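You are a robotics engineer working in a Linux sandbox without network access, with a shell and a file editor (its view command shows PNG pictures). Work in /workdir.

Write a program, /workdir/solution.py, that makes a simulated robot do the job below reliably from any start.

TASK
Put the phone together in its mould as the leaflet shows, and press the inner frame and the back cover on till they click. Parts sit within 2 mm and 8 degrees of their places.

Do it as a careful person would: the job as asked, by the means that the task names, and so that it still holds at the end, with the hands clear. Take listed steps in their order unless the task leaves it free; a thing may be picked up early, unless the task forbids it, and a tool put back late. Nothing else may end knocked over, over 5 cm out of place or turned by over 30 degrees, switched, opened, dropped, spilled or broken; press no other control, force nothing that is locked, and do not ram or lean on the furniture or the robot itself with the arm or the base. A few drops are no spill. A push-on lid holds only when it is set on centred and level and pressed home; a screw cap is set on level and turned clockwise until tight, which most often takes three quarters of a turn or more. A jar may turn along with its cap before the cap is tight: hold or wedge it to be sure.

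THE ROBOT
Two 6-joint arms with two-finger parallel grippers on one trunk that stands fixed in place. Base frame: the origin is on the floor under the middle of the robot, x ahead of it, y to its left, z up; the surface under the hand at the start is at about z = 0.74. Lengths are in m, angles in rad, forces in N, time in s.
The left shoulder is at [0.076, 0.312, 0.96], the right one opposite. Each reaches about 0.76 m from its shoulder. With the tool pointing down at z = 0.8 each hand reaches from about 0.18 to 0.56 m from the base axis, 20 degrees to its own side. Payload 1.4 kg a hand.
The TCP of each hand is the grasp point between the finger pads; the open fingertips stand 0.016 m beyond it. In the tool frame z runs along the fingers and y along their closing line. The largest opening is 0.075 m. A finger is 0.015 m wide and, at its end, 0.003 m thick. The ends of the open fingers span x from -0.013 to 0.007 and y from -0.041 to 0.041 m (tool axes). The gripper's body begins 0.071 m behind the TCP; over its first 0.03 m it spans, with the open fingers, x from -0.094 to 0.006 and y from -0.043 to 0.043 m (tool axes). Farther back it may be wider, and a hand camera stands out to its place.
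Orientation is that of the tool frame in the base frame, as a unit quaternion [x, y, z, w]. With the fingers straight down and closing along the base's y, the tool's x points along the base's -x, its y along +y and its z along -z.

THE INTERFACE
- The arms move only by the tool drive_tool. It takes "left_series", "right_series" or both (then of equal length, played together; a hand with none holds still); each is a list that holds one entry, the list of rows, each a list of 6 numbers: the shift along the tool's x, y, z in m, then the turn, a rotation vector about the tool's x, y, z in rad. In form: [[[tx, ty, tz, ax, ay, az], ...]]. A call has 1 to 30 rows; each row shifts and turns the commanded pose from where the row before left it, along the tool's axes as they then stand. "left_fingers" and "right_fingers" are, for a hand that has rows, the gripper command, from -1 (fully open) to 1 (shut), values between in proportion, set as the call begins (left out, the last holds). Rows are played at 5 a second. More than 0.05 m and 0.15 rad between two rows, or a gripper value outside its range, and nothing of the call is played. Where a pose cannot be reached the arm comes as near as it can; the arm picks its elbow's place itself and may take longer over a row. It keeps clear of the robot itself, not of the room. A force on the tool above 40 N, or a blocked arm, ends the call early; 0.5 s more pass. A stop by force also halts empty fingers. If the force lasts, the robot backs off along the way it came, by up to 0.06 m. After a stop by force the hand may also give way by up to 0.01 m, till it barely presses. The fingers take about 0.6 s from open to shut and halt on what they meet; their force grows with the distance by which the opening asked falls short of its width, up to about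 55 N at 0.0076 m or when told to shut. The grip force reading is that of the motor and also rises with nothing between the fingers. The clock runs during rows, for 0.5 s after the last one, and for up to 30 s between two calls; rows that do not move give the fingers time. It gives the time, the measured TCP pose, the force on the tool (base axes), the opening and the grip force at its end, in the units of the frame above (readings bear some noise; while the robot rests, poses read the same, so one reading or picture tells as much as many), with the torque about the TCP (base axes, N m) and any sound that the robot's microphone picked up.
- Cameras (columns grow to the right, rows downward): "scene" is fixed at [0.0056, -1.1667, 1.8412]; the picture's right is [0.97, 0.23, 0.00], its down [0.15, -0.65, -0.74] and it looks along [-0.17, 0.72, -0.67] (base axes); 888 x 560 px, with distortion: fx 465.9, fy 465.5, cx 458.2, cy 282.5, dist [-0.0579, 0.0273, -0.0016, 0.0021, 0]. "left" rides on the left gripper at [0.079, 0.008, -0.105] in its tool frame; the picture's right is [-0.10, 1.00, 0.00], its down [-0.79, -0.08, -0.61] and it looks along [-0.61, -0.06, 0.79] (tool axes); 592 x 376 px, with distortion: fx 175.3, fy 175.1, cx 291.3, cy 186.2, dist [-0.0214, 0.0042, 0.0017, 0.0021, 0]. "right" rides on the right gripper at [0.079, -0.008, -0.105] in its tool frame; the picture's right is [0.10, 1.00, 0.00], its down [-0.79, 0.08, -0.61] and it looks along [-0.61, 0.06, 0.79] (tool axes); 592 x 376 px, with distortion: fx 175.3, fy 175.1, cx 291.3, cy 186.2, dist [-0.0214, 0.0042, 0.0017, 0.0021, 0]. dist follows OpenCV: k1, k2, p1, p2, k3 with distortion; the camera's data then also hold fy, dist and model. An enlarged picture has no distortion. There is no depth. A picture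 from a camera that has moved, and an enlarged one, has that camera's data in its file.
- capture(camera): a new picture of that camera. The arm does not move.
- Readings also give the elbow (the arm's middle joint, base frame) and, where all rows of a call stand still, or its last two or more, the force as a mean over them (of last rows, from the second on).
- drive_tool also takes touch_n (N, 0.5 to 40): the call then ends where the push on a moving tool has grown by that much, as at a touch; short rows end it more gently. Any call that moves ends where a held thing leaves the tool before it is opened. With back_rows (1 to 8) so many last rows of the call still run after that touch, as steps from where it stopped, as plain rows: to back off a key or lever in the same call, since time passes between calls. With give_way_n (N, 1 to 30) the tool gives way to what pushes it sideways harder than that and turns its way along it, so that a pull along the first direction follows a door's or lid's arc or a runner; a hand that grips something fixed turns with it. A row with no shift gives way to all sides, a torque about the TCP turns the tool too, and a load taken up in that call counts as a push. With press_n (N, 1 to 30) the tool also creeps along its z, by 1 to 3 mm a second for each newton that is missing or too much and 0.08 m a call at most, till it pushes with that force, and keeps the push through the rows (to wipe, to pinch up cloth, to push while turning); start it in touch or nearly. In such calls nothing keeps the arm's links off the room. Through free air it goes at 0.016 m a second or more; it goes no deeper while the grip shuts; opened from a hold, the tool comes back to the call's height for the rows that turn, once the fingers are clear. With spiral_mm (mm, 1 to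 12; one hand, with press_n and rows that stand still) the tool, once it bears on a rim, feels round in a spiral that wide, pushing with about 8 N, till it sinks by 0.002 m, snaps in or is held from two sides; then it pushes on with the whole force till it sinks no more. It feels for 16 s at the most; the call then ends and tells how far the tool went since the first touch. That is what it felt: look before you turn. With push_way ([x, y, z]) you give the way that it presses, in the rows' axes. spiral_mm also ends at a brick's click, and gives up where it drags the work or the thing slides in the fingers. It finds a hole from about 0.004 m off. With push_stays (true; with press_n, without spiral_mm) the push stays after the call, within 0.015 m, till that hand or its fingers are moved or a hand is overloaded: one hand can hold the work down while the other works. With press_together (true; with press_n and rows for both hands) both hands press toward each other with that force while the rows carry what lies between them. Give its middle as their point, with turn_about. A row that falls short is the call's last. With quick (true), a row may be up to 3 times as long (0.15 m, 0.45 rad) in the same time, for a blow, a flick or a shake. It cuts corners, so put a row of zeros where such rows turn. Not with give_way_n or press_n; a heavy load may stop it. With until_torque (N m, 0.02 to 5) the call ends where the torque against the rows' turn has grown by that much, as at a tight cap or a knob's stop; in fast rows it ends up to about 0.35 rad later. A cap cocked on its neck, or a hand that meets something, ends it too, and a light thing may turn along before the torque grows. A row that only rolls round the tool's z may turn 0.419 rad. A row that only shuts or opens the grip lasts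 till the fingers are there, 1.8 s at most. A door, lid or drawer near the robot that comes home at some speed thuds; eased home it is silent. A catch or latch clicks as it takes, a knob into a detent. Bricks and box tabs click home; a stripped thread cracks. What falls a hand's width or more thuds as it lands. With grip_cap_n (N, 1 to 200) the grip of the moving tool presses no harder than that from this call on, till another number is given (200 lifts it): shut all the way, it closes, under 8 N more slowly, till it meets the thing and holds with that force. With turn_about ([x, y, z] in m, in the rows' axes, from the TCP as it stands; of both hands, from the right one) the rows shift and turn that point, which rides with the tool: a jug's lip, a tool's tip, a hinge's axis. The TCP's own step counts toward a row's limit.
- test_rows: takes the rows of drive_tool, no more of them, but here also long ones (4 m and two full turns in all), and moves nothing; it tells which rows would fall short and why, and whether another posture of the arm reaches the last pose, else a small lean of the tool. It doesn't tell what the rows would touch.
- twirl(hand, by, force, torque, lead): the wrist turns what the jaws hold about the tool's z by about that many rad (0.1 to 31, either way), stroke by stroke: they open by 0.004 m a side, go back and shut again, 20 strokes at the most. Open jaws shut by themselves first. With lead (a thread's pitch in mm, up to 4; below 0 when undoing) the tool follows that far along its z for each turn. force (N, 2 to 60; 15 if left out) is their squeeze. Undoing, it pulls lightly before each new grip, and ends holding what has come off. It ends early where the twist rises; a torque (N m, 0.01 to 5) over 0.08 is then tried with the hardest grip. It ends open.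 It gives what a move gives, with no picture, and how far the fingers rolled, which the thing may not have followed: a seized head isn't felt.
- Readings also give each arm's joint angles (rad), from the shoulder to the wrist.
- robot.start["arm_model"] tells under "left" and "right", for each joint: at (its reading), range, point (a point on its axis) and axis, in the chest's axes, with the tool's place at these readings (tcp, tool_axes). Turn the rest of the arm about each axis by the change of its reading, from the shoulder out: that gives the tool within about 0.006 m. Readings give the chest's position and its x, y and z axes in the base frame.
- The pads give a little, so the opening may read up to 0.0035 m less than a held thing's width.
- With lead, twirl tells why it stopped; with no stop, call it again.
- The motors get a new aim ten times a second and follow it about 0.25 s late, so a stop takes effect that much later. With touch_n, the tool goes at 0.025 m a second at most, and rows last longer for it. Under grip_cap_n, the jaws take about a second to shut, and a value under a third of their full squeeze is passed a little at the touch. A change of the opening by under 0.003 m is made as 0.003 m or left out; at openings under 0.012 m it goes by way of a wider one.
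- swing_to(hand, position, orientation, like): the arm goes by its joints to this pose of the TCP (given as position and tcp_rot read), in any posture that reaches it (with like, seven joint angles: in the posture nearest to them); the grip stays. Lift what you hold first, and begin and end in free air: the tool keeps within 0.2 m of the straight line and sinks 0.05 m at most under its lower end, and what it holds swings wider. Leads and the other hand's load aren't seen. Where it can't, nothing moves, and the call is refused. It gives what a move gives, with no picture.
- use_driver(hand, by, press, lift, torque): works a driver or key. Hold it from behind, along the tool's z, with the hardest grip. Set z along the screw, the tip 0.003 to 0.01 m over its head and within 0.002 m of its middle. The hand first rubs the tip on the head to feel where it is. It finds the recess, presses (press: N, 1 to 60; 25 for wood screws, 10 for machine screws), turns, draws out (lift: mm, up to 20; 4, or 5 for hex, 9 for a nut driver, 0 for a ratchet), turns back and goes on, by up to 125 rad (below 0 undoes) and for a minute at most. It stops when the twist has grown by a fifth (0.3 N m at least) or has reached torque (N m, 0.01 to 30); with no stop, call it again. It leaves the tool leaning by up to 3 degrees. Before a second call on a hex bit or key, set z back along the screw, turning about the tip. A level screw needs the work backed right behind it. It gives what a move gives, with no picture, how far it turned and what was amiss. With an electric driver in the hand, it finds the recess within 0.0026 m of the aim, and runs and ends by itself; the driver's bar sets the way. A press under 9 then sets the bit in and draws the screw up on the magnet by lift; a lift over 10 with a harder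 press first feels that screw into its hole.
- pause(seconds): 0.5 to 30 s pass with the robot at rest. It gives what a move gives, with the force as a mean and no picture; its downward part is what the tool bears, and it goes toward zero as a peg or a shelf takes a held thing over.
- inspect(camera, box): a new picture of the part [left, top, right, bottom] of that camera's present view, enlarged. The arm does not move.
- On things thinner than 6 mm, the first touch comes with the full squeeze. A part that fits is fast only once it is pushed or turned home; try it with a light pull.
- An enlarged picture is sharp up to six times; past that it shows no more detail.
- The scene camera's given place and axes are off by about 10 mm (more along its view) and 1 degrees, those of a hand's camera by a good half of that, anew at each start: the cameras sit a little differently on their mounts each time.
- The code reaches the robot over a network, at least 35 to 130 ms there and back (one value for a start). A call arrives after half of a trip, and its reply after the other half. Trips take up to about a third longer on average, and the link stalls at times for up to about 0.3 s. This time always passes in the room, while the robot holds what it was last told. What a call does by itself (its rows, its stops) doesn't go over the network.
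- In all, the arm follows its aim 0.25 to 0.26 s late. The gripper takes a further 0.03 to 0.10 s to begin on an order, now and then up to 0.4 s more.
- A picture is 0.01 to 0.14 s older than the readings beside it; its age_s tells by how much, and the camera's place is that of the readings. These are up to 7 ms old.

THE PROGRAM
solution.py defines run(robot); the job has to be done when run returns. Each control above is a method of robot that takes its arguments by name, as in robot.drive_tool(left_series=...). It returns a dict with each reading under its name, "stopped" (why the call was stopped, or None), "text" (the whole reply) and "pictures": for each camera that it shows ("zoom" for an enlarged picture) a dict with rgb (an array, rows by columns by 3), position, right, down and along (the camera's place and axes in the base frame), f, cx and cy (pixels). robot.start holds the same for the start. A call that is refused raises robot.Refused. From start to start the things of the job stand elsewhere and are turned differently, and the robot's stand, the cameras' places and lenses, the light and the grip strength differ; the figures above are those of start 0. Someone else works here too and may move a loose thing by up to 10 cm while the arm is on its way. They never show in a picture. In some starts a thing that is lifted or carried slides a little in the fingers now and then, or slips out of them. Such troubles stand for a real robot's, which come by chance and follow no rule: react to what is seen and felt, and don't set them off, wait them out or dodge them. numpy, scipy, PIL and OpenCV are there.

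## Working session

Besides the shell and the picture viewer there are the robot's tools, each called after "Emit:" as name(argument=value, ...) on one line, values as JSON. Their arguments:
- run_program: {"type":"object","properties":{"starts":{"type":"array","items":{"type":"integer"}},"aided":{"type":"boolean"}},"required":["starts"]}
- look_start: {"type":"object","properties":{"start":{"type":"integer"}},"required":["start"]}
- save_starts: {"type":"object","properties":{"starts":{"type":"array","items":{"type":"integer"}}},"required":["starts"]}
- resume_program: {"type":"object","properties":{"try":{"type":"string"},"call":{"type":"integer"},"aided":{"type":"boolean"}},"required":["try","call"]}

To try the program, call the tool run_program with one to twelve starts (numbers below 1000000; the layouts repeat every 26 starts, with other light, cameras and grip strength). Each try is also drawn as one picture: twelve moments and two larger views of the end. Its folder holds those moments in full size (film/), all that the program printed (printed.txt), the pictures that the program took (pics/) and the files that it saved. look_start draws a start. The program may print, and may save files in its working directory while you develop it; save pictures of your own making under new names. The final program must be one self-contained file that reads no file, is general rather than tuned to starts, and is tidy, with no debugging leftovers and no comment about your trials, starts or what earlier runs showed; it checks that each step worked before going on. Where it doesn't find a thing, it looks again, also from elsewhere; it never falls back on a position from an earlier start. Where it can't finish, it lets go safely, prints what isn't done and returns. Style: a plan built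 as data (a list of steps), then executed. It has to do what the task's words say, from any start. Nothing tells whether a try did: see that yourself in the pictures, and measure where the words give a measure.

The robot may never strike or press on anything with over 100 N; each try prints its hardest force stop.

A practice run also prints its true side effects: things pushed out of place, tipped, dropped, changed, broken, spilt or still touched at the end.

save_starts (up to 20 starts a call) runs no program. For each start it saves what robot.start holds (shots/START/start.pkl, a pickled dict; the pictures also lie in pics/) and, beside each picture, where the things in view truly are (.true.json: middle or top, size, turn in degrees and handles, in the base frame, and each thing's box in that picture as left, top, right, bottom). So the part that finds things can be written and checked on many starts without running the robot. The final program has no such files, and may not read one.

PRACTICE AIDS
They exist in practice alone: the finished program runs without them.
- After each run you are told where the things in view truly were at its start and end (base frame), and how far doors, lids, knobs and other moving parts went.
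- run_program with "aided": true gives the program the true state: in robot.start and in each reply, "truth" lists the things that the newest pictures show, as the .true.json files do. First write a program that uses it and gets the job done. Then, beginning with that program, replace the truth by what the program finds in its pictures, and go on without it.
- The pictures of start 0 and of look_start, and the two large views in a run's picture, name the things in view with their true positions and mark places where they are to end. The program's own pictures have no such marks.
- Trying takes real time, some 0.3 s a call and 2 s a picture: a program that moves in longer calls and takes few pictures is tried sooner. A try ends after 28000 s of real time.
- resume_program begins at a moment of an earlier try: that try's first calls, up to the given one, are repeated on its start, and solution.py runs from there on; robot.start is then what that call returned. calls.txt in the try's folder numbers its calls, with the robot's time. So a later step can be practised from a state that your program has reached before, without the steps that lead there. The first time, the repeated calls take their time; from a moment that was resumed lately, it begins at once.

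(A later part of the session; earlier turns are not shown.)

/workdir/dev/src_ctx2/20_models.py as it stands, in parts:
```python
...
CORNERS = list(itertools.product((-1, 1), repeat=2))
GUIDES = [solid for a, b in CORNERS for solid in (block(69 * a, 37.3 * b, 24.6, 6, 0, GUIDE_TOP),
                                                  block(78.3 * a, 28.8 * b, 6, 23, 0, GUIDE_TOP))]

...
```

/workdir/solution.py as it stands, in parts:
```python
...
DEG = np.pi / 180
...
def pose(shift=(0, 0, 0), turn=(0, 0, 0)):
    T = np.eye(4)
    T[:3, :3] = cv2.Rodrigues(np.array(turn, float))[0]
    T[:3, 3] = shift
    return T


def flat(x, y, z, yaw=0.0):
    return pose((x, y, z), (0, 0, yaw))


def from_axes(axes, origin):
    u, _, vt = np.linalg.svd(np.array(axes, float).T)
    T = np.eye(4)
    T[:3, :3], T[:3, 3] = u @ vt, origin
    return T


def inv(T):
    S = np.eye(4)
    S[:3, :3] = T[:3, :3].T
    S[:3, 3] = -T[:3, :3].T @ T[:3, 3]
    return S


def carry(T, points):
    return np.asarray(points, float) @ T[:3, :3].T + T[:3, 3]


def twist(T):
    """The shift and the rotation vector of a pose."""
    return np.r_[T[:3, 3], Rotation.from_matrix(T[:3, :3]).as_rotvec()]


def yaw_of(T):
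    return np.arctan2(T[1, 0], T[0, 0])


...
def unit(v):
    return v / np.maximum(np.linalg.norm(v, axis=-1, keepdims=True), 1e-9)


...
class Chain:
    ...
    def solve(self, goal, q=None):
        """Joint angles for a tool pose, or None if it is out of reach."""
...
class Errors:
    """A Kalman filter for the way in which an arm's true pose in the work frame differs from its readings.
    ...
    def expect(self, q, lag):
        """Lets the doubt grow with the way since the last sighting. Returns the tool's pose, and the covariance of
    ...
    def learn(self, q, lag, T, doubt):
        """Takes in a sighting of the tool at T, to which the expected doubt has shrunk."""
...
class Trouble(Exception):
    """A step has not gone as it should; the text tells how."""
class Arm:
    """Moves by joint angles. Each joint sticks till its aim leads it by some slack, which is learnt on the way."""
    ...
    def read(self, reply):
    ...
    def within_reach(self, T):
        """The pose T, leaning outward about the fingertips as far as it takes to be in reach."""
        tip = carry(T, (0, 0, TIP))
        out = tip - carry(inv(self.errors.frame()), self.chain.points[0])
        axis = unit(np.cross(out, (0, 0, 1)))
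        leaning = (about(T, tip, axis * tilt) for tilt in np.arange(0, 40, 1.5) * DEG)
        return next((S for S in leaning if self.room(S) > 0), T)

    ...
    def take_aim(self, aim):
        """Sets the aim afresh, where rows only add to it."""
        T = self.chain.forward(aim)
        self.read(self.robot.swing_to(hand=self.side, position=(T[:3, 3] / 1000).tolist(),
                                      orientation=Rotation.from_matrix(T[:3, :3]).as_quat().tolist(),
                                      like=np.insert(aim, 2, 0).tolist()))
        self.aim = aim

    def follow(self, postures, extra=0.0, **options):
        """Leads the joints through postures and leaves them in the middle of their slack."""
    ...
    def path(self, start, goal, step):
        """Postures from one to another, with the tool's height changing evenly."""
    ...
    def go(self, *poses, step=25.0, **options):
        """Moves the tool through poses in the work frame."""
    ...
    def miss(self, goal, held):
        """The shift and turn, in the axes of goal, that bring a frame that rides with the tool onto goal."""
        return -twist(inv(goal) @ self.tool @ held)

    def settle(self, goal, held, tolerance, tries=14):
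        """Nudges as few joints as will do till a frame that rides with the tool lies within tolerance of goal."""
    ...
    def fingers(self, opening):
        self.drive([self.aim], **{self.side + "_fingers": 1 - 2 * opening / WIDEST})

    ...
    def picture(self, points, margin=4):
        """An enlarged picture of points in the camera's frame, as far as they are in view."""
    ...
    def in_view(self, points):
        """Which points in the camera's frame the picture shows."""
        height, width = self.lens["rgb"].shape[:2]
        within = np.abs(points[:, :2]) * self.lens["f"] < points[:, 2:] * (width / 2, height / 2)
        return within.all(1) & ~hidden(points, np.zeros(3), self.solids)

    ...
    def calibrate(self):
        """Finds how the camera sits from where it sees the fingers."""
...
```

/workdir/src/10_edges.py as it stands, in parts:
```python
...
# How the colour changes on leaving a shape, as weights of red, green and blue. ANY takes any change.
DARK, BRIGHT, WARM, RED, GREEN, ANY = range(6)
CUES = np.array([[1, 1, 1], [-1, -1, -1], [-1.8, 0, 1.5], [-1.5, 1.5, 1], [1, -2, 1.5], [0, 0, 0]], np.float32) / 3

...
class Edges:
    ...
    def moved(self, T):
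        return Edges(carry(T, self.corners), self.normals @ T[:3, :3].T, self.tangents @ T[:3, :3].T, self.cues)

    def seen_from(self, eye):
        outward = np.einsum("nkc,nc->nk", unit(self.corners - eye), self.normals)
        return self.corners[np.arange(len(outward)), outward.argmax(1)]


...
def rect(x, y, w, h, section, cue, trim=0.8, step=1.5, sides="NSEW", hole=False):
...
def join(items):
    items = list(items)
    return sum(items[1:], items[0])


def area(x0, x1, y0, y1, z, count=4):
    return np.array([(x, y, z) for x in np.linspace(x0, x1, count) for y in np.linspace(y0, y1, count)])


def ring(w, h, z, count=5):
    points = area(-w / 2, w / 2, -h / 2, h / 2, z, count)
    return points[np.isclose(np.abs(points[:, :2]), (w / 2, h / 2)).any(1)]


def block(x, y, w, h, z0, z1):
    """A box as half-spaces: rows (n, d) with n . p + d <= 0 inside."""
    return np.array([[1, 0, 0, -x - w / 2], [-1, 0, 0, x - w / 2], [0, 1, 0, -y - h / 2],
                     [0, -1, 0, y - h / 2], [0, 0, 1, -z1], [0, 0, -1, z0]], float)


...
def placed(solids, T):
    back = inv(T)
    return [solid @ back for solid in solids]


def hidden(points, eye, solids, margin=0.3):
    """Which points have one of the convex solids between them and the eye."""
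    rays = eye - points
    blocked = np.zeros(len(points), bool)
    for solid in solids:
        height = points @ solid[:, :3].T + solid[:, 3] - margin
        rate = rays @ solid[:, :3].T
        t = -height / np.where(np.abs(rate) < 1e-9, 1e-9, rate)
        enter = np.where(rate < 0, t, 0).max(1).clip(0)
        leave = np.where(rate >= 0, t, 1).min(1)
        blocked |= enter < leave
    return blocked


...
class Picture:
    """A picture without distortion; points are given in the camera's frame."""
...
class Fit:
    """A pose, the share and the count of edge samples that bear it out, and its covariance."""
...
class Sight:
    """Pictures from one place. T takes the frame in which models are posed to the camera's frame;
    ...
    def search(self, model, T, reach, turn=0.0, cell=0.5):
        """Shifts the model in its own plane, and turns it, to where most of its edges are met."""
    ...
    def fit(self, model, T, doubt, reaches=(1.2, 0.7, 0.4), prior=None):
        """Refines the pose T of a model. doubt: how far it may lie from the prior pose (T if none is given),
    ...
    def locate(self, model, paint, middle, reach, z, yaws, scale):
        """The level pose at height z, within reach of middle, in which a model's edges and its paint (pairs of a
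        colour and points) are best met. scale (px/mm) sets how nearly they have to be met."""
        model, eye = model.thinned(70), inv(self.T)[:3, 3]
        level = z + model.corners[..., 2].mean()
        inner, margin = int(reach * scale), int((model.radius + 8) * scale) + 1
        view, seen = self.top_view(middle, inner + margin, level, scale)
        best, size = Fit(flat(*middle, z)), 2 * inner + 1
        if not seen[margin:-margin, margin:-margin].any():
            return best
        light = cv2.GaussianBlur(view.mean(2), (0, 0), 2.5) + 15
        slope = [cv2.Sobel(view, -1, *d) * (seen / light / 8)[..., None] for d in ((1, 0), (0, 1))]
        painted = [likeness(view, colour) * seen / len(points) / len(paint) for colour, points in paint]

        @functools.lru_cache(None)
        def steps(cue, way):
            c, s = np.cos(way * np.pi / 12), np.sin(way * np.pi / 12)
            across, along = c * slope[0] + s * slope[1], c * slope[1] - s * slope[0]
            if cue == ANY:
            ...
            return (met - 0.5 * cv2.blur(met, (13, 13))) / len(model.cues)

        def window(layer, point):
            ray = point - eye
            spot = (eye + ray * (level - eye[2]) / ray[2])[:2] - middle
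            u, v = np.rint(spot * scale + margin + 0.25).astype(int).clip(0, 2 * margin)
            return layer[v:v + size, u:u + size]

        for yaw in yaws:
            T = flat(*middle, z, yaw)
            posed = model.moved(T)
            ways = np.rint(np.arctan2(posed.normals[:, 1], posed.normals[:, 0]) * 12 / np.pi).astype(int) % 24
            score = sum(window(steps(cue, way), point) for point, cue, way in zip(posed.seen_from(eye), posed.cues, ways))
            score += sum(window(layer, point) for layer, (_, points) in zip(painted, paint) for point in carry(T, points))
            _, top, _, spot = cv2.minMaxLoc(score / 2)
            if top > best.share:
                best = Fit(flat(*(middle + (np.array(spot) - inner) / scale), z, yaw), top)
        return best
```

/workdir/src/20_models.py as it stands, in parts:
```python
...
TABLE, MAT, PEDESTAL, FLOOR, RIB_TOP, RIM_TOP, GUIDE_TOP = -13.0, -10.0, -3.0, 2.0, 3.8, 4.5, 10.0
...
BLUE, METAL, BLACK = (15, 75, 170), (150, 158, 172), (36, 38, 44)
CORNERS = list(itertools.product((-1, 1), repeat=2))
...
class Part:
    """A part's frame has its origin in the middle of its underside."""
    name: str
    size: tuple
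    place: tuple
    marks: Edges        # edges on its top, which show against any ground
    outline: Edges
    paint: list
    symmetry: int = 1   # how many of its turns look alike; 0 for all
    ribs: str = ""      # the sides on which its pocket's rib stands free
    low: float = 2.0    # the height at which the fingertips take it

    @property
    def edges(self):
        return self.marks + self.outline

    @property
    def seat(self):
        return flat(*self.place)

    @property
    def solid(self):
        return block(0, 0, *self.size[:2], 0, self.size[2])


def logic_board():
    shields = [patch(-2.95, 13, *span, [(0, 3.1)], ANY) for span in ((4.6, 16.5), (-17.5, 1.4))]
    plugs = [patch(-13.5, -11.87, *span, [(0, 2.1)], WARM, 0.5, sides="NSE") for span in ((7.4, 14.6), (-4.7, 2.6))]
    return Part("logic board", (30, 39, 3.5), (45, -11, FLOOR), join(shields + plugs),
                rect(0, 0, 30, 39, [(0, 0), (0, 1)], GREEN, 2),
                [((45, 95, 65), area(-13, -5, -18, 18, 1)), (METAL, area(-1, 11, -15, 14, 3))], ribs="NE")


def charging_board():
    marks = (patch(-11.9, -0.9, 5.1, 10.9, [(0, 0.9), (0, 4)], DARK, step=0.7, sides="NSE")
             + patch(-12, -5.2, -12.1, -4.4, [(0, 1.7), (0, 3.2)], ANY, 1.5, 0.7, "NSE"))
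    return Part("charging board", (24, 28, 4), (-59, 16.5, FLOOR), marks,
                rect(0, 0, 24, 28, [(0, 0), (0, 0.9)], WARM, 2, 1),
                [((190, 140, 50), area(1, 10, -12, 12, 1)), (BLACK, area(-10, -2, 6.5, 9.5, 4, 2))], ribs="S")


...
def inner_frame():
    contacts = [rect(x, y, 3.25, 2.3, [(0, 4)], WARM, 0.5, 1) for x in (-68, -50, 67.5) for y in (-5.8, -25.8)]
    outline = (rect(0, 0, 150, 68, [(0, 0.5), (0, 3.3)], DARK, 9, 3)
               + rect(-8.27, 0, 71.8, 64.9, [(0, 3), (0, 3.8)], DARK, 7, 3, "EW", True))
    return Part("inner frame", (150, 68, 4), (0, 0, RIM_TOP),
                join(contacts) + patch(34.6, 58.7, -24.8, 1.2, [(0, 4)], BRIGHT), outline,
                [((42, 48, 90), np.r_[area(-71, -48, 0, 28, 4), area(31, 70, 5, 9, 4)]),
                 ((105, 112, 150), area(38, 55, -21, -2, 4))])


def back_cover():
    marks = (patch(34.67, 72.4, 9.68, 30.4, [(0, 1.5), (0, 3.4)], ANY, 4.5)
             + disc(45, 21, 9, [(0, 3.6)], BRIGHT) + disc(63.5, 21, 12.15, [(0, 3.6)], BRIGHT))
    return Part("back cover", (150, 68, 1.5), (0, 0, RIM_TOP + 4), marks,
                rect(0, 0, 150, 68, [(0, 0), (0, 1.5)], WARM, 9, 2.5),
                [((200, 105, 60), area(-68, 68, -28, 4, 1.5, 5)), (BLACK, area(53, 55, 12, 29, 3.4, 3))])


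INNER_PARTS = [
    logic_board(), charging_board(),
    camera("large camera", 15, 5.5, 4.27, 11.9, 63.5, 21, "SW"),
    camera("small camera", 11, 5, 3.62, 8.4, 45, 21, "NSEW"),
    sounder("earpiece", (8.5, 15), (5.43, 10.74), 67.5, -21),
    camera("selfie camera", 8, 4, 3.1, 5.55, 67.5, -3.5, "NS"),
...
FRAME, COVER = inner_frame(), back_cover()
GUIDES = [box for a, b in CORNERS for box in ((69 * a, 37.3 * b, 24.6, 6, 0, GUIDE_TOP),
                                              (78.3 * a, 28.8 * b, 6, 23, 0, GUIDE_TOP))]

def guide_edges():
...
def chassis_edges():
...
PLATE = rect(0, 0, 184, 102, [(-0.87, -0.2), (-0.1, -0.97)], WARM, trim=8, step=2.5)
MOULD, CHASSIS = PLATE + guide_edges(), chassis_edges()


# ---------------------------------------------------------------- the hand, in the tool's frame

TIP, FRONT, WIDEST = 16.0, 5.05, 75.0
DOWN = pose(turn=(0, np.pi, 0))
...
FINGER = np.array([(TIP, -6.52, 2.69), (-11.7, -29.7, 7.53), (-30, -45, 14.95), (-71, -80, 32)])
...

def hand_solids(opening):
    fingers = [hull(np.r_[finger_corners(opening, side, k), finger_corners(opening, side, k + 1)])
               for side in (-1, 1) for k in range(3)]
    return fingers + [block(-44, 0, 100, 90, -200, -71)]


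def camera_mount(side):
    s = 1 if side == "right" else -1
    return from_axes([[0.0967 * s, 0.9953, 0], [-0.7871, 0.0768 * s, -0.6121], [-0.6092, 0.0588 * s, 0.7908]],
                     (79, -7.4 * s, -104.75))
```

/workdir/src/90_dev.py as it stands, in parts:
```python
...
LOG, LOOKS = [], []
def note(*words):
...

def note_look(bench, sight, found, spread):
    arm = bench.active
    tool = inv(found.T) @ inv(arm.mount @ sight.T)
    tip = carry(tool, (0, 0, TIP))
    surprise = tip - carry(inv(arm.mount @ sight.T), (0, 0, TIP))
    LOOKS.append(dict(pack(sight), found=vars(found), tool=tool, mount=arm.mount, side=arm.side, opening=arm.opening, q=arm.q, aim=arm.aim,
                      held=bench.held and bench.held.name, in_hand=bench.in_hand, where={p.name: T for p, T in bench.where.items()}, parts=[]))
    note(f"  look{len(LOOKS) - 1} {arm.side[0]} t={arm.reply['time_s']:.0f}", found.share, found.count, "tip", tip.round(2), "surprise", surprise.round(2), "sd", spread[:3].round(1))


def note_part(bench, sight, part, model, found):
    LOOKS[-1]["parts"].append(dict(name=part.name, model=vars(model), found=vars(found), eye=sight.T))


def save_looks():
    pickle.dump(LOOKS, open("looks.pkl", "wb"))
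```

```bash
cd /workdir && python3 - <<'E'
s=open('src/10_edges.py').read()
s=s.replace('''DARK, BRIGHT, WARM, RED, GREEN, ANY = range(6)
CUES = np.array([[1, 1, 1], [-1, -1, -1], [-1.8, 0, 1.5], [-1.5, 1.5, 1], [1, -2, 1.5], [0, 0, 0]], np.float32) / 3''','''DARK, BRIGHT, WARM, COOL, RED, GREEN, ANY = range(7)
CUES = np.array([[1, 1, 1], [-1, -1, -1], [-1.8, 0, 1.5], [1.8, 0, -1.5], [-1.5, 1.5, 1], [1, -2, 1.5], [0, 0, 0]],
                np.float32) / 3''')
s=s.replace('''        """The level pose at height z, within reach of middle, in which a model's edges and its paint (pairs of a
        colour and points) are best met. scale (px/mm) sets how nearly they have to be met."""''','''        """The few level poses at height z, within reach of middle, in which a model's edges and its paint (pairs of
        a colour and points) are best met, the best first. scale (px/mm) sets how nearly they have to be met."""''')
s=s.replace('''        best, size = Fit(flat(*middle, z)), 2 * inner + 1
        if not seen[margin:-margin, margin:-margin].any():
            return best
''','''        size = 2 * inner + 1
''')
i=s.index("        for yaw in yaws:\n            T = flat(*middle, z, yaw)")
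s=s[:i]+'''        scores = []
        for yaw in yaws:
            T = flat(*middle, z, yaw)
            posed = model.moved(T)
            ways = np.rint(np.arctan2(posed.normals[:, 1], posed.normals[:, 0]) * 12 / np.pi).astype(int) % 24
            scores.append(sum(window(steps(*kind), p) for p, *kind in zip(posed.seen_from(eye), posed.cues, ways))
                          + sum(window(layer, p) for layer, (_, ps) in zip(painted, paint) for p in carry(T, ps)))
        best, turns, found = np.max(scores, 0).astype(np.float32) / 2, np.argmax(scores, 0), []
        for _ in range(3):
            _, top, _, (u, v) = cv2.minMaxLoc(best)
            found.append(Fit(flat(*(middle + (np.array([u, v]) - inner) / scale), z, yaws[turns[v, u]]), top))
            cv2.circle(best, (u, v), int(model.radius * scale / 2) + 2, 0, -1)
        return found

'''
s=s.replace('''def hidden(''','''def gap(points, solids):
    """About how far the nearest of the points lies outside the solids."""
    return min(((points @ solid[:, :3].T + solid[:, 3]).max(1).min() for solid in solids), default=np.inf)


def hidden(''')
open('src/10_edges.py','w').write(s)
s=open('src/20_models.py').read()
s=s.replace('''    low: float = 2.0    # the height at which the fingertips take it
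''','''    low: float = 1.8    # the height at which the fingertips take it
    core: tuple = None  # middle and size of what they take it by, if not by its outline
''')
s=s.replace('''3))], ribs="NE")''','''3))],
                ribs="NE", low=1.9, core=(5.7, -0.5, 17.7, 35))''')
s=s.replace('''4, 2))], ribs="S")''','''4, 2))],
                ribs="S", core=(-6.5, -0.6, 11, 23))''')
s=s.replace("area(38, 55, -21, -2, 4))])","area(38, 55, -21, -2, 4))], low=0.5)")
s=s.replace("area(53, 55, 12, 29, 3.4, 3))])","area(53, 55, 12, 29, 3.4, 3))], low=-1.2)")
s=s.replace('''GUIDES = [box for a, b in CORNERS for box in ((69 * a, 37.3 * b, 24.6, 6, 0, GUIDE_TOP),
                                              (78.3 * a, 28.8 * b, 6, 23, 0, GUIDE_TOP))]''','''GUIDES = [solid for a, b in CORNERS for solid in (block(69 * a, 37.3 * b, 24.6, 6, 0, GUIDE_TOP),
                                                  block(78.3 * a, 28.8 * b, 6, 23, 0, GUIDE_TOP))]''')
s=s.replace('''MOULD, CHASSIS = PLATE + guide_edges(), chassis_edges()
''','''MOULD, CHASSIS = PLATE + guide_edges(), chassis_edges()
PLATE_PAINT = [(METAL, ring(172, 92, 0)), (BLUE, ring(205, 122, MAT))]
MAT_EDGE = rect(0, 0, 480.16, 270.25, [(0, TABLE), (0, -11.15)], COOL, trim=10, step=3)
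MAT_PAINT = [(BLUE, ring(440, 230, MAT, 7)), (BLUE, ring(360, 160, MAT))]
''')
s=s.replace('''def hand_solids(''','''def finger_points(closed, opened):
    """Points of the space that the fingers' ends sweep between two openings."""
    points = []
    for z in TIP - np.array([0, 1.5, 3, 5, 8, 12, 20]):
        back, thickness = (np.interp(-z, -FINGER[:, 0], FINGER[:, k]) for k in (1, 2))
        points.append(area(back, FRONT, closed / 2, opened / 2 + thickness, z, 5))
    return np.concatenate(points + [p * (1, -1, 1) for p in points])


def hand_solids(''')
open('src/20_models.py','w').write(s)
E
cat > src/50_bench.py <<'E'

# ---------------------------------------------------------------- the bench as the cameras see it

def raised(T, height):
    return pose((0, 0, height)) @ T


def levelled(T, z):
    return flat(*T[:2, 3], z, yaw_of(T))


def narrowing(reach, least=0.4):
    """The reaches for a fit that begins with this one."""
    return [*np.geomspace(max(reach, 0.8), least, int(np.log(max(reach, 0.8) / least) / 0.45) + 2), least]


class Bench:
    """Keeps track of the arms, the mould and the parts."""
    TRANSIT = 28.0    # the height at which the fingertips pass over everything on the mat

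    def __init__(self, robot):
        self.robot = robot
        self.mats = self.find_mats()
        self.arms = [Arm(robot, side, self.mats[0]) for side in ("right", "left")]
        self.active, self.mould = None, None
        self.loose, self.fitted = {}, []        # the poses of the loose parts, and the parts that are in the mould
        self.held, self.in_hand = None, None    # the part in the active hand and its pose in the tool's frame

    # -- taking bearings

    def find_mats(self):
        """Rough work frames from the first pictures, the likeliest first."""
        found = []
        for name, data in self.robot.start["pictures"].items():
            eye = from_axes([data["right"], data["down"], data["along"]], 1000 * np.array(data["position"]))
            solids = [] if name == "scene" else placed(hand_solids(WIDEST), inv(camera_mount(name)))
            found.append(Sight([Picture(data)], inv(eye), solids).locate(
                MAT_EDGE, MAT_PAINT, np.array([450.0, 0]), 420, 740 - TABLE, np.arange(-np.pi, 0, 3 * DEG), 0.08)[0])
        return [f.T for f in sorted(found, key=lambda f: -f.share)]

    def acquire(self, arm):
        """Finds the mat with this arm's camera, and how that camera sits."""
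        known, calibrated = [other.errors.frame() for other in self.arms if other.sighted], False
        for point in ((0, 0), (70, -40), (-70, -40), (0, 60)):
            for frame in known + self.mats:
                arm.errors = Errors(arm.chain, frame)
                arm.go(self.viewpoint(arm, point, 150))
                calibrated = calibrated or arm.calibrate()
                arm.fingers(WIDEST)
                eye = inv(arm.tool @ arm.mount)
                sight = Sight([arm.picture(carry(eye, area(-330, 330, -220, 220, MAT)))], eye, arm.solids)
                rough = sight.locate(MAT_EDGE, MAT_PAINT, np.zeros(2), 150, 0, np.arange(-20, 21) * DEG, 0.12)[0].T
                found = sight.fit(MAT_EDGE, rough, [30, 30, 10, 0.04, 0.04, 0.1], narrowing(25, 0.8))
                note("acquire", arm.side, calibrated, twist(inv(camera_mount(arm.side)) @ arm.mount), found.share, found.count, twist(rough), twist(found.T))
                if calibrated and found.share > 0.6 and found.count > 150:
                    arm.errors = Errors(arm.chain, levelled(frame @ found.T, frame[2, 3]))
                    arm.errors.expect(arm.q, arm.q - arm.aim)
                    arm.errors.learn(arm.q, arm.q - arm.aim, inv(arm.mount @ eye @ found.T), found.doubt)
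                    arm.sighted = True
                    return
        raise Trouble("the mat was not found")

    def obstacles(self, without=None):
        poses = {**{part: self.mould @ part.seat for part in self.fitted}, **self.loose}
        return [solid for part, T in poses.items() if part is not without for solid in placed([part.solid], T)]

    def guides(self):
        return [] if self.mould is None else placed(GUIDES, self.mould)

    def unhidden(self, model, T, eye, without=None):
        """What of a model at T neither the guides nor the parts hide from the eye."""
        points = carry(T, model.seen_from(carry(inv(T), eye)))
        return model[~hidden(points, eye, self.guides(), -0.3) & ~hidden(points, eye, self.obstacles(without), 0.7)]

    def look(self, *details, by_mould=False):
        """Takes the active hand's bearings from the mat or the mould. details: sets of points to be seen enlarged."""
        arm = self.active
        tool, doubt = arm.errors.expect(arm.q, arm.q - arm.aim)
        eye, solids = inv(tool @ arm.mount), arm.solids
        if self.held:
            solids = solids + placed([self.held.solid - (0, 0, 0, 0.8)], inv(arm.mount) @ self.in_hand)
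        spread = np.sqrt(np.diag(doubt))
        reach = max(3 * spread[:3].max(), 5)
        models = [MOULD.moved(self.mould), CHASSIS.moved(self.mould)] if by_mould else [MAT_EDGE]
        models = [self.unhidden(model, np.eye(4), inv(eye)[:3, 3]) for model in models]
        points = carry(eye, models[0].corners[:, 0])
        points = points[arm.in_view(points)]
        if len(points) < 25:
            raise Trouble("the camera has nothing to take its bearings from")
        pictures = [arm.picture(p, reach) for p in [points] + [carry(eye, d) for d in details]]
        sight = Sight(pictures, eye, solids)
        T = sight.search(models[0], np.eye(4), reach, max(3 * spread[5], 1.5 * DEG), reach / 7)
        found = sight.fit(models[0], T, doubt, narrowing(reach / 2, 0.8), np.eye(4))
        if by_mould:
            found = sight.fit(join(models), found.T, doubt, (0.7, 0.5, 0.4), np.eye(4))
        note_look(self, sight, found, spread, join(models), by_mould)
        if found.share < 0.45 or found.count < 40:
            raise Trouble(f"the {'mould' if by_mould else 'mat'} was not made out")
        arm.errors.learn(arm.q, arm.q - arm.aim, inv(found.T) @ tool, found.doubt)
        return Sight(pictures, eye @ found.T, arm.solids)

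    def find_mould(self, sight):
        """Looks for the mould all over the mat."""
        self.mould, fits = None, []
        turns = np.arange(-np.pi / 2, np.pi / 2, 2 * DEG)
        rough = sight.locate(PLATE, PLATE_PAINT, np.zeros(2), 170, 0, turns, 0.3)[0].T
        for T in (rough, rough @ flat(0, 0, 0, np.pi)):
            doubt = [10, 10, 1, 0.005, 0.005, 0.1]
            T = sight.fit(MOULD, T, doubt, narrowing(5, 0.8)).T
            fits.append(sight.fit(MOULD + CHASSIS, T, doubt, (0.7, 0.5, 0.4)))
        best = max(fits, key=lambda f: f.count)
        note("mould", [(f.share, f.count) for f in fits], twist(best.T))
        if best.count < 200:
            raise Trouble("the mould was not found")
        self.mould = levelled(best.T, 0)

    # -- getting about

    def use(self, arm):
        if arm is not self.active:
            self.park()
            self.active = arm
        if not arm.sighted:
            self.acquire(arm)
        return arm

    def parking(self, arm):
        return arm.chain.solve(pose((250, np.sign(arm.chain.points[0, 1]) * 440, 970)) @ DOWN)

    def park(self):
        arm, self.active = self.active, None
        if arm:
            if arm.sighted:
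                self.rise(arm, 70)
            arm.follow(arm.path(arm.at, self.parking(arm), 40))

    def rise(self, arm, height):
        """Straight up, till the fingertips are at least at this height."""
        if arm.tip[2] < height - 3:
            first = [raised(arm.tool, k) for k in (1.5, 4, 8) if arm.tip[2] + k < min(height - 2, 18)]
            arm.go(*map(arm.within_reach, first + [raised(arm.tool, height - arm.tip[2])]), step=15)

    def travel(self, goal, height=TRANSIT):
        """Up, across and down to a tool pose."""
        arm = self.active
        tip = carry(goal, (0, 0, TIP))
        if np.linalg.norm(tip[:2] - arm.tip[:2]) > 12 or np.linalg.norm(twist(inv(goal) @ arm.tool)[3:]) > 0.2:
            self.rise(arm, height)
            arm.go(arm.within_reach(raised(goal, max(height - tip[2], 0))))
            if tip[2] >= height - 3:
                return
        arm.go(goal, step=7)

    def viewpoint(self, arm, point, height):
        """A tool pose with the fingertips at about this height from which the camera has a clear view of a point."""
        axis = carry(inv(arm.errors.frame()), arm.chain.points[0])[:2]
        out = np.array(point[:2]) - axis
        distance = np.clip(np.linalg.norm(out) - 0.38 * (height + 121) + 79, 200, 420)
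        tilt = max(np.arctan2(np.linalg.norm(out) - distance + 79, height + 121) - 21 * DEG, 0)
        above = flat(*(axis + unit(out) * distance), height + TIP, np.arctan2(out[1], out[0]))
        return arm.within_reach(above @ pose(turn=(0, -0.8 * tilt, 0)) @ DOWN)

    def nearest_arm(self, point):
        frame = next((arm.errors.frame() for arm in self.arms if arm.sighted), self.mats[0])
        return min(self.arms, key=lambda arm: np.linalg.norm((carry(frame, point) - arm.chain.points[0])[:2]))

    # -- the parts

    def survey(self, x, y):
        """A sight of the bench round a point, with that point."""
        arm = self.use(self.nearest_arm((x, y, 0)))
        arm.fingers(WIDEST)
        self.travel(self.viewpoint(arm, (x, y), 150))
        quarters = [area(x, x + 115 * a, y, y + 125 * b, PEDESTAL, 2) for a, b in CORNERS]
        return self.look(*quarters), np.array([x, y], float)

    def candidates(self, part, surveys, turn):
        """Where the part may lie, the likeliest first."""
        model, found = part.edges, []
        scale = np.clip(30 / model.radius, 0.5, 1.8)
        step = 1.5 / scale / model.radius
        yaws = yaw_of(self.mould) + (np.arange(-turn, turn + step / 2, step) if part.symmetry else np.zeros(1))
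        paint = part.paint + [(BLUE, ring(part.size[0] + 7, part.size[1] + 7, 0))]
        for sight, middle in surveys:
            for corner in CORNERS:
                found += [(sight, f) for f in sight.locate(model, paint, middle + 60 * np.array(corner), 62, PEDESTAL, yaws, scale)]
        found = sorted(found, key=lambda pair: -pair[1].share)[:8]
        fits = [(f.share, self.measure(sight, part, f.T, 1 / scale + 1, [3, 3, 0.5, 0.005, 0.005, 0.05], log=False)) for sight, f in found]
        return sorted((Fit(f.T, (share + f.share) / 2) for share, f in fits), key=lambda f: -f.share)

    def box(self, part, T, margin=0.0):
        w, h = np.array(part.size[:2]) / 2 + margin
        return carry(T, np.r_[area(-w, w, -h, h, 0, 2), area(-w, w, -h, h, part.size[2], 2)])

    def measure(self, sight, part, T, reach, doubt, model=None, log=True):
        """Fits a part that lies within reach of T."""
        model = self.unhidden(part.edges if model is None else model, T, inv(sight.T)[:3, 3], part)
        if len(model.cues) < 12:
            return Fit(T)
        doubt = np.array(doubt) * (1, 1, 1, 1, 1, 1 if part.symmetry else 1e-3)
        start = sight.search(model, T, reach, 2 * doubt[5], max(reach / 10, 0.3)) if reach > 1 else T
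        found = sight.fit(model, start, doubt, narrowing(max(reach / 6, min(reach, 1))), T)
        if log:
            note_part(self, sight, part, model, found)
        return found

E
cat > src/60_job.py <<'E'

# ---------------------------------------------------------------- handling the parts

@dataclass
class Grip:
    """spot: in the part's frame, a level frame between the fingertips with y across the jaws; tool: the tool's pose there."""
    arm: Arm
    spot: np.ndarray
    tool: np.ndarray
    width: float
    cost: float = 0.0


class Hands(Bench):
    HOVER = 2.7    # how far above its seat a part is let go, if the fingers have room

    def headroom(self, part, tool, width):
        """How far above its seat the fingers can open round a part. tool: their pose in the part's frame."""
        seat, solids = self.mould @ part.seat, self.guides() + self.obstacles(part)
        solids += placed([block(0, 0, 150, 68, -9, RIB_TOP)], self.mould)
        points = carry(seat @ tool, finger_points(width, width + 2.5))
        return next((h for h in np.arange(self.HOVER, 12, 0.4) if gap(points + (0, 0, h), solids) > 0.6), 12)

    def choose_grip(self, part):
        x, y, *size = part.core or (0, 0, *part.size[:2])
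        ends, options = (self.loose[part], self.mould @ part.seat), []
        for arm, quarter in itertools.product(self.arms, range(4)):
            length, width = size[quarter % 2], size[1 - quarter % 2]
            if width > WIDEST - 5:
                continue
            for tilt in np.arange(0, 31, 3) * DEG:
                lean = pose((0, 0, 2.5 * np.sin(tilt)), (0, -tilt, 0)) @ pose((0, 0, TIP)) @ DOWN
                middle = flat(x, y, part.low, quarter * np.pi / 2)
                room = min(arm.room(raised(T @ middle @ lean, h)) for T in ends for h in (0, 15))
                if room < 0.03:
                    continue
                for shift in np.arange(-3, 3.1, 1) * np.clip(length / 9, 1, 2):
                    spot = middle @ pose((shift - 0.7 + 8 * np.sin(tilt), 0, 0))
                    cost = (self.headroom(part, spot @ lean, width) + 0.12 * tilt / DEG + 6 * abs(shift) / length
                            + 8 * max(0.25 - room, 0) + 0.3 * (arm is not self.active))
                    options.append(Grip(arm, spot, spot @ lean, width, cost))
                if room > 0.25:
                    break
        if not options:
            raise Trouble(f"the {part.name} is out of reach")
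        return min(options, key=lambda grip: grip.cost)

    def see_loose(self, part, reach):
        T = self.loose[part]
        found = self.measure(self.look(self.box(part, T, reach)), part, T, reach, [3, 3, 0.3, 0.005, 0.005, 0.05])
        note("  part", found.share, found.count, twist(found.T))
        if found.share < 0.5:
            raise Trouble(f"the {part.name} is not where it was")
        self.loose[part] = levelled(found.T, T[2, 3])

    def pick(self, part, grip):
        arm, tips = self.use(grip.arm), inv(grip.tool) @ grip.spot
        arm.fingers(min(grip.width + 10, WIDEST))
        self.travel(raised(self.loose[part] @ grip.tool, 18))
        self.see_loose(part, 8)
        tolerance = np.array([0.8, 0.8, 0.35, 0.6 / (grip.width + 15), 1.5 * DEG, 1.5 * DEG])
        for height in (7, 0):
            goal = raised(self.loose[part] @ grip.spot, height)
            arm.go(goal @ inv(tips), step=4)
            arm.settle(goal, tips, tolerance * (2 if height else 1))
            self.see_loose(part, 2.5)
        for _ in range(6):
            goal = self.loose[part] @ grip.spot
            if np.abs(arm.miss(goal, tips) / tolerance).max() < 1.4:
                break
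            arm.settle(goal, tips, tolerance)
            self.see_loose(part, 2.5)
        note("  closing at", -arm.miss(self.loose[part] @ grip.spot, tips))
        T = self.loose[part]
        arm.fingers(0)
        sight = self.look(self.box(part, T, 5))
        found = self.measure(sight, part, T, 6, [2, 2, 0.1, 0.02, 0.02, 0.05])
        note("  gripped", arm.opening, found.share, found.count, twist(inv(T) @ found.T), "tips in part", twist(inv(found.T) @ arm.tool @ tips))
        self.held, self.in_hand = part, inv(arm.tool) @ found.T
        del self.loose[part]
        self.rise(arm, self.TRANSIT)
        self.see_held(False)

    def see_held(self, by_mould=True):
        arm, part = self.active, self.held
        sight = self.look(self.box(part, arm.tool @ self.in_hand, 3), by_mould=by_mould)
        T = arm.tool @ self.in_hand
        found = self.measure(sight, part, T, 1.5, [1, 1, 0.02, 0.003, 0.003, 0.02])
        note("  held", arm.opening, found.share, found.count, "moved", twist(inv(T) @ found.T), "to seat", twist(inv(self.mould @ part.seat) @ T))

    def place(self, grip):
        arm, part = self.active, self.held
        seat = self.mould @ part.seat
        self.travel(raised(seat, 16) @ inv(self.in_hand))
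        self.see_held()
        height = self.headroom(part, inv(self.in_hand), grip.width)
        tolerance = np.array([0.25, 0.25, 0.7, 1.2 / part.size[1], 1.2 / part.size[0], 0.4 / max(part.size)])
        tolerance[3:] = tolerance[3:].clip(0.2 * DEG, 2 * DEG)
        arm.go(raised(seat, height + 3) @ inv(self.in_hand), step=4)
        self.see_held()
        goal = raised(seat, height)
        arm.go(goal @ inv(self.in_hand), step=2)
        for _ in range(8):
            t = arm.reply["time_s"]
            ok = arm.settle(goal, self.in_hand, tolerance)
            note("  settled", ok, arm.reply["time_s"] - t, height)
            self.see_held()
            if np.abs(arm.miss(goal, self.in_hand) / tolerance).max() < 1.5:
                break
        note("  RELEASE", part.name, -arm.miss(seat, self.in_hand))
        arm.fingers(np.ceil(grip.width + 2))
        self.held = None
        self.fitted.append(part)
        for k in range(2):
            sight = self.look(self.box(part, seat, 4), by_mould=True)
            found = self.measure(sight, part, seat, 3, [2, 2, 0.05 if part in INNER_PARTS else 2, 0.01, 0.01, 0.05])
            note("  RESULT", found.share, found.count, twist(inv(seat) @ found.T))
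            if k == 0:
                self.rise(arm, self.TRANSIT)
                arm.fingers(WIDEST)
                arm.go(arm.within_reach(arm.tool @ pose((-60, 0, 0))))


def run(robot):
    try:
        bench = Hands(robot)
        for arm in bench.arms:
            arm.take_aim(arm.q)
            arm.follow(arm.path(arm.at, bench.parking(arm), 40))
        surveys = [bench.survey(x, 0) for x in (0, -140, 140)]
        bench.find_mould(surveys[0][0])
        for part in INNER_PARTS + [FRAME, COVER]:
            found = bench.candidates(part, surveys, 12 * DEG)
            note(part.name, [(f.share, *f.T[:2, 3], yaw_of(f.T) / DEG) for f in found[:3]])
            bench.loose[part] = levelled(found[0].T, PEDESTAL)
        for part in INNER_PARTS + [FRAME]:
            grip = bench.choose_grip(part)
            note("PICK", part.name, grip.arm.side, twist(grip.spot), np.arccos(-grip.tool[2, 2]) / DEG, grip.cost)
            bench.pick(part, grip)
            bench.place(grip)
        save_state(bench)
    except Exception:
        note(traceback.format_exc())
    finally:
        save_looks()
        print(LOG[-1][-300:])

E
python3 - <<'E'
s=open('/workdir/src/90_dev.py').read()
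s=s.replace("def note_look(bench, sight, found, spread):","def note_look(bench, sight, found, spread, model, by_mould):")
s=s.replace("where={p.name: T for p, T in bench.where.items()}, parts=[]","model=vars(model), mould=bench.mould, by_mould=by_mould, parts=[], x=arm.errors.x, fitted=[p.name for p in bench.fitted]")
s=s.replace("{arm.side[0]} t=","{arm.side[0]}{'M' if by_mould else ' '} t=")
s+='''
def save_state(bench):
    pass
'''
open('/workdir/src/90_dev.py','w').write(s)
E
cat src/*.py > solution.py && python3 -c "import solution"
```

```text
(no output)
```

Emit:
run_program(starts=[5,8])

```text
start 5: the program ran to its end; ended at 380 s after 375 calls; force stops 0; side effects: none; picture: runs/015_start5/film.png
truly, at the start (base frame, m): green logic board middle [0.338, -0.165, 0.752], turned -87.0 degrees; yellow charging board middle [0.338, 0.125, 0.752], turned -94.0 degrees; large rear camera middle [0.398, -0.155, 0.753], turned -84.0 degrees; small rear camera middle [0.398, -0.215, 0.753], turned -92.0 degrees; tiny selfie camera middle [0.353, -0.22, 0.752], turned -87.0 degrees; earpiece middle [0.313, -0.22, 0.752], turned -94.0 degrees; loudspeaker middle [0.338, 0.185, 0.752], turned -84.0 degrees; vibration motor middle [0.398, 0.125, 0.752], turned -92.0 degrees; slim battery middle [0.501, -0.015, 0.752], turned -87.0 degrees; dark blue inner frame middle [0.498, 0.133, 0.752], turned -90.0 degrees; orange back cover middle [0.498, -0.163, 0.752], turned -90.0 degrees; stripped phone chassis middle [0.393, -0.015, 0.755], turned -90.0 degrees; aluminium phone mould middle [0.393, -0.015, 0.753], turned -90.0 degrees; blue parts mat middle [0.413, -0.015, 0.745], turned -90.0 degrees; phone leaflet middle [0.673,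 0.044, 0.873], turned -91.0 degrees
truly, at the end (base frame, m): green logic board middle [0.381, -0.06, 0.757], turned -91.0 degrees; yellow charging board middle [0.409, 0.044, 0.758], turned -90.0 degrees; large rear camera middle [0.413, -0.079, 0.758], turned -90.0 degrees; small rear camera middle [0.413, -0.06, 0.758], turned -90.0 degrees; tiny selfie camera middle [0.389, -0.081, 0.759], turned -99.0 degrees; earpiece middle [0.371, -0.082, 0.757], turned -91.0 degrees; loudspeaker middle [0.338, 0.185, 0.752], turned -84.0 degrees; vibration motor middle [0.398, 0.125, 0.752], turned -92.0 degrees; slim battery middle [0.501, -0.015, 0.752], turned -87.0 degrees; dark blue inner frame middle [0.498, 0.133, 0.752], turned -90.0 degrees; orange back cover middle [0.498, -0.163, 0.752], turned -90.0 degrees; stripped phone chassis middle [0.393, -0.015, 0.755], turned -90.0 degrees; aluminium phone mould middle [0.392, -0.015, 0.753], turned -90.0 degrees; blue parts mat middle [0.413, -0.015, 0.745], turned -90.0 degrees; phone leaflet middle [0.673, 0.044, 0.873], turned -91.0 degrees
~~~~^^^^^^^^^^^^^^^^^^^^^^^^^^^^^^^^^^^^^^
  File "solution.py", line 779, in drive
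    raise Trouble(f"the {self.side} arm was stopped: {reason}")
<run_path>.Trouble: the right arm was stopped: stopped in row 10 (right hand): the held thing left the tool; the commanded pose is now the measured one

start 8: the program ran to its end; ended at 842 s after 772 calls; force stops 0; side effects: none; picture: runs/015_start8/film.png
truly, at the start (base frame, m): green logic board middle [0.338, -0.165, 0.752], turned -87.0 degrees; yellow charging board middle [0.338, 0.125, 0.752], turned -94.0 degrees; large rear camera middle [0.398, -0.155, 0.753], turned -84.0 degrees; small rear camera middle [0.398, -0.215, 0.753], turned -92.0 degrees; tiny selfie camera middle [0.353, -0.22, 0.752], turned -87.0 degrees; earpiece middle [0.313, -0.22, 0.752], turned -94.0 degrees; loudspeaker middle [0.338, 0.185, 0.752], turned -84.0 degrees; vibration motor middle [0.398, 0.125, 0.752], turned -92.0 degrees; slim battery middle [0.501, -0.015, 0.752], turned -87.0 degrees; dark blue inner frame middle [0.498, 0.133, 0.752], turned -90.0 degrees; orange back cover middle [0.498, -0.163, 0.752], turned -90.0 degrees; stripped phone chassis middle [0.393, -0.015, 0.755], turned -90.0 degrees; aluminium phone mould middle [0.393, -0.015, 0.753], turned -90.0 degrees; blue parts mat middle [0.413, -0.015, 0.745], turned -90.0 degrees
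truly, at the end (base frame, m): green logic board middle [0.381, -0.06, 0.757], turned -90.0 degrees; yellow charging board middle [0.408, 0.044, 0.758], turned -90.0 degrees; large rear camera middle [0.413, -0.079, 0.758], turned -90.0 degrees; small rear camera middle [0.413, -0.06, 0.758], turned -90.0 degrees; earpiece middle [0.371, -0.082, 0.757], turned -90.0 degrees; loudspeaker middle [0.371, 0.044, 0.758], turned -90.0 degrees; slim battery middle [0.392, -0.007, 0.758], turned -90.0 degrees; dark blue inner frame middle [0.392, -0.015, 0.761], turned -90.0 degrees; orange back cover middle [0.498, -0.163, 0.752], turned -90.0 degrees; stripped phone chassis middle [0.392, -0.015, 0.755], turned -90.0 degrees; aluminium phone mould middle [0.392, -0.015, 0.753], turned -90.0 degrees; blue parts mat middle [0.413, -0.015, 0.745], turned -90.0 degrees; phone leaflet middle [0.687, 0.072, 0.873], turned -90.0 degrees; red phone middle [0.601, -0.66, 0.807], turned -90.0 degrees
  RESULT 0.66 168 [1.76 0.08 -0.15 -0.27 0.99 -0.03]
```

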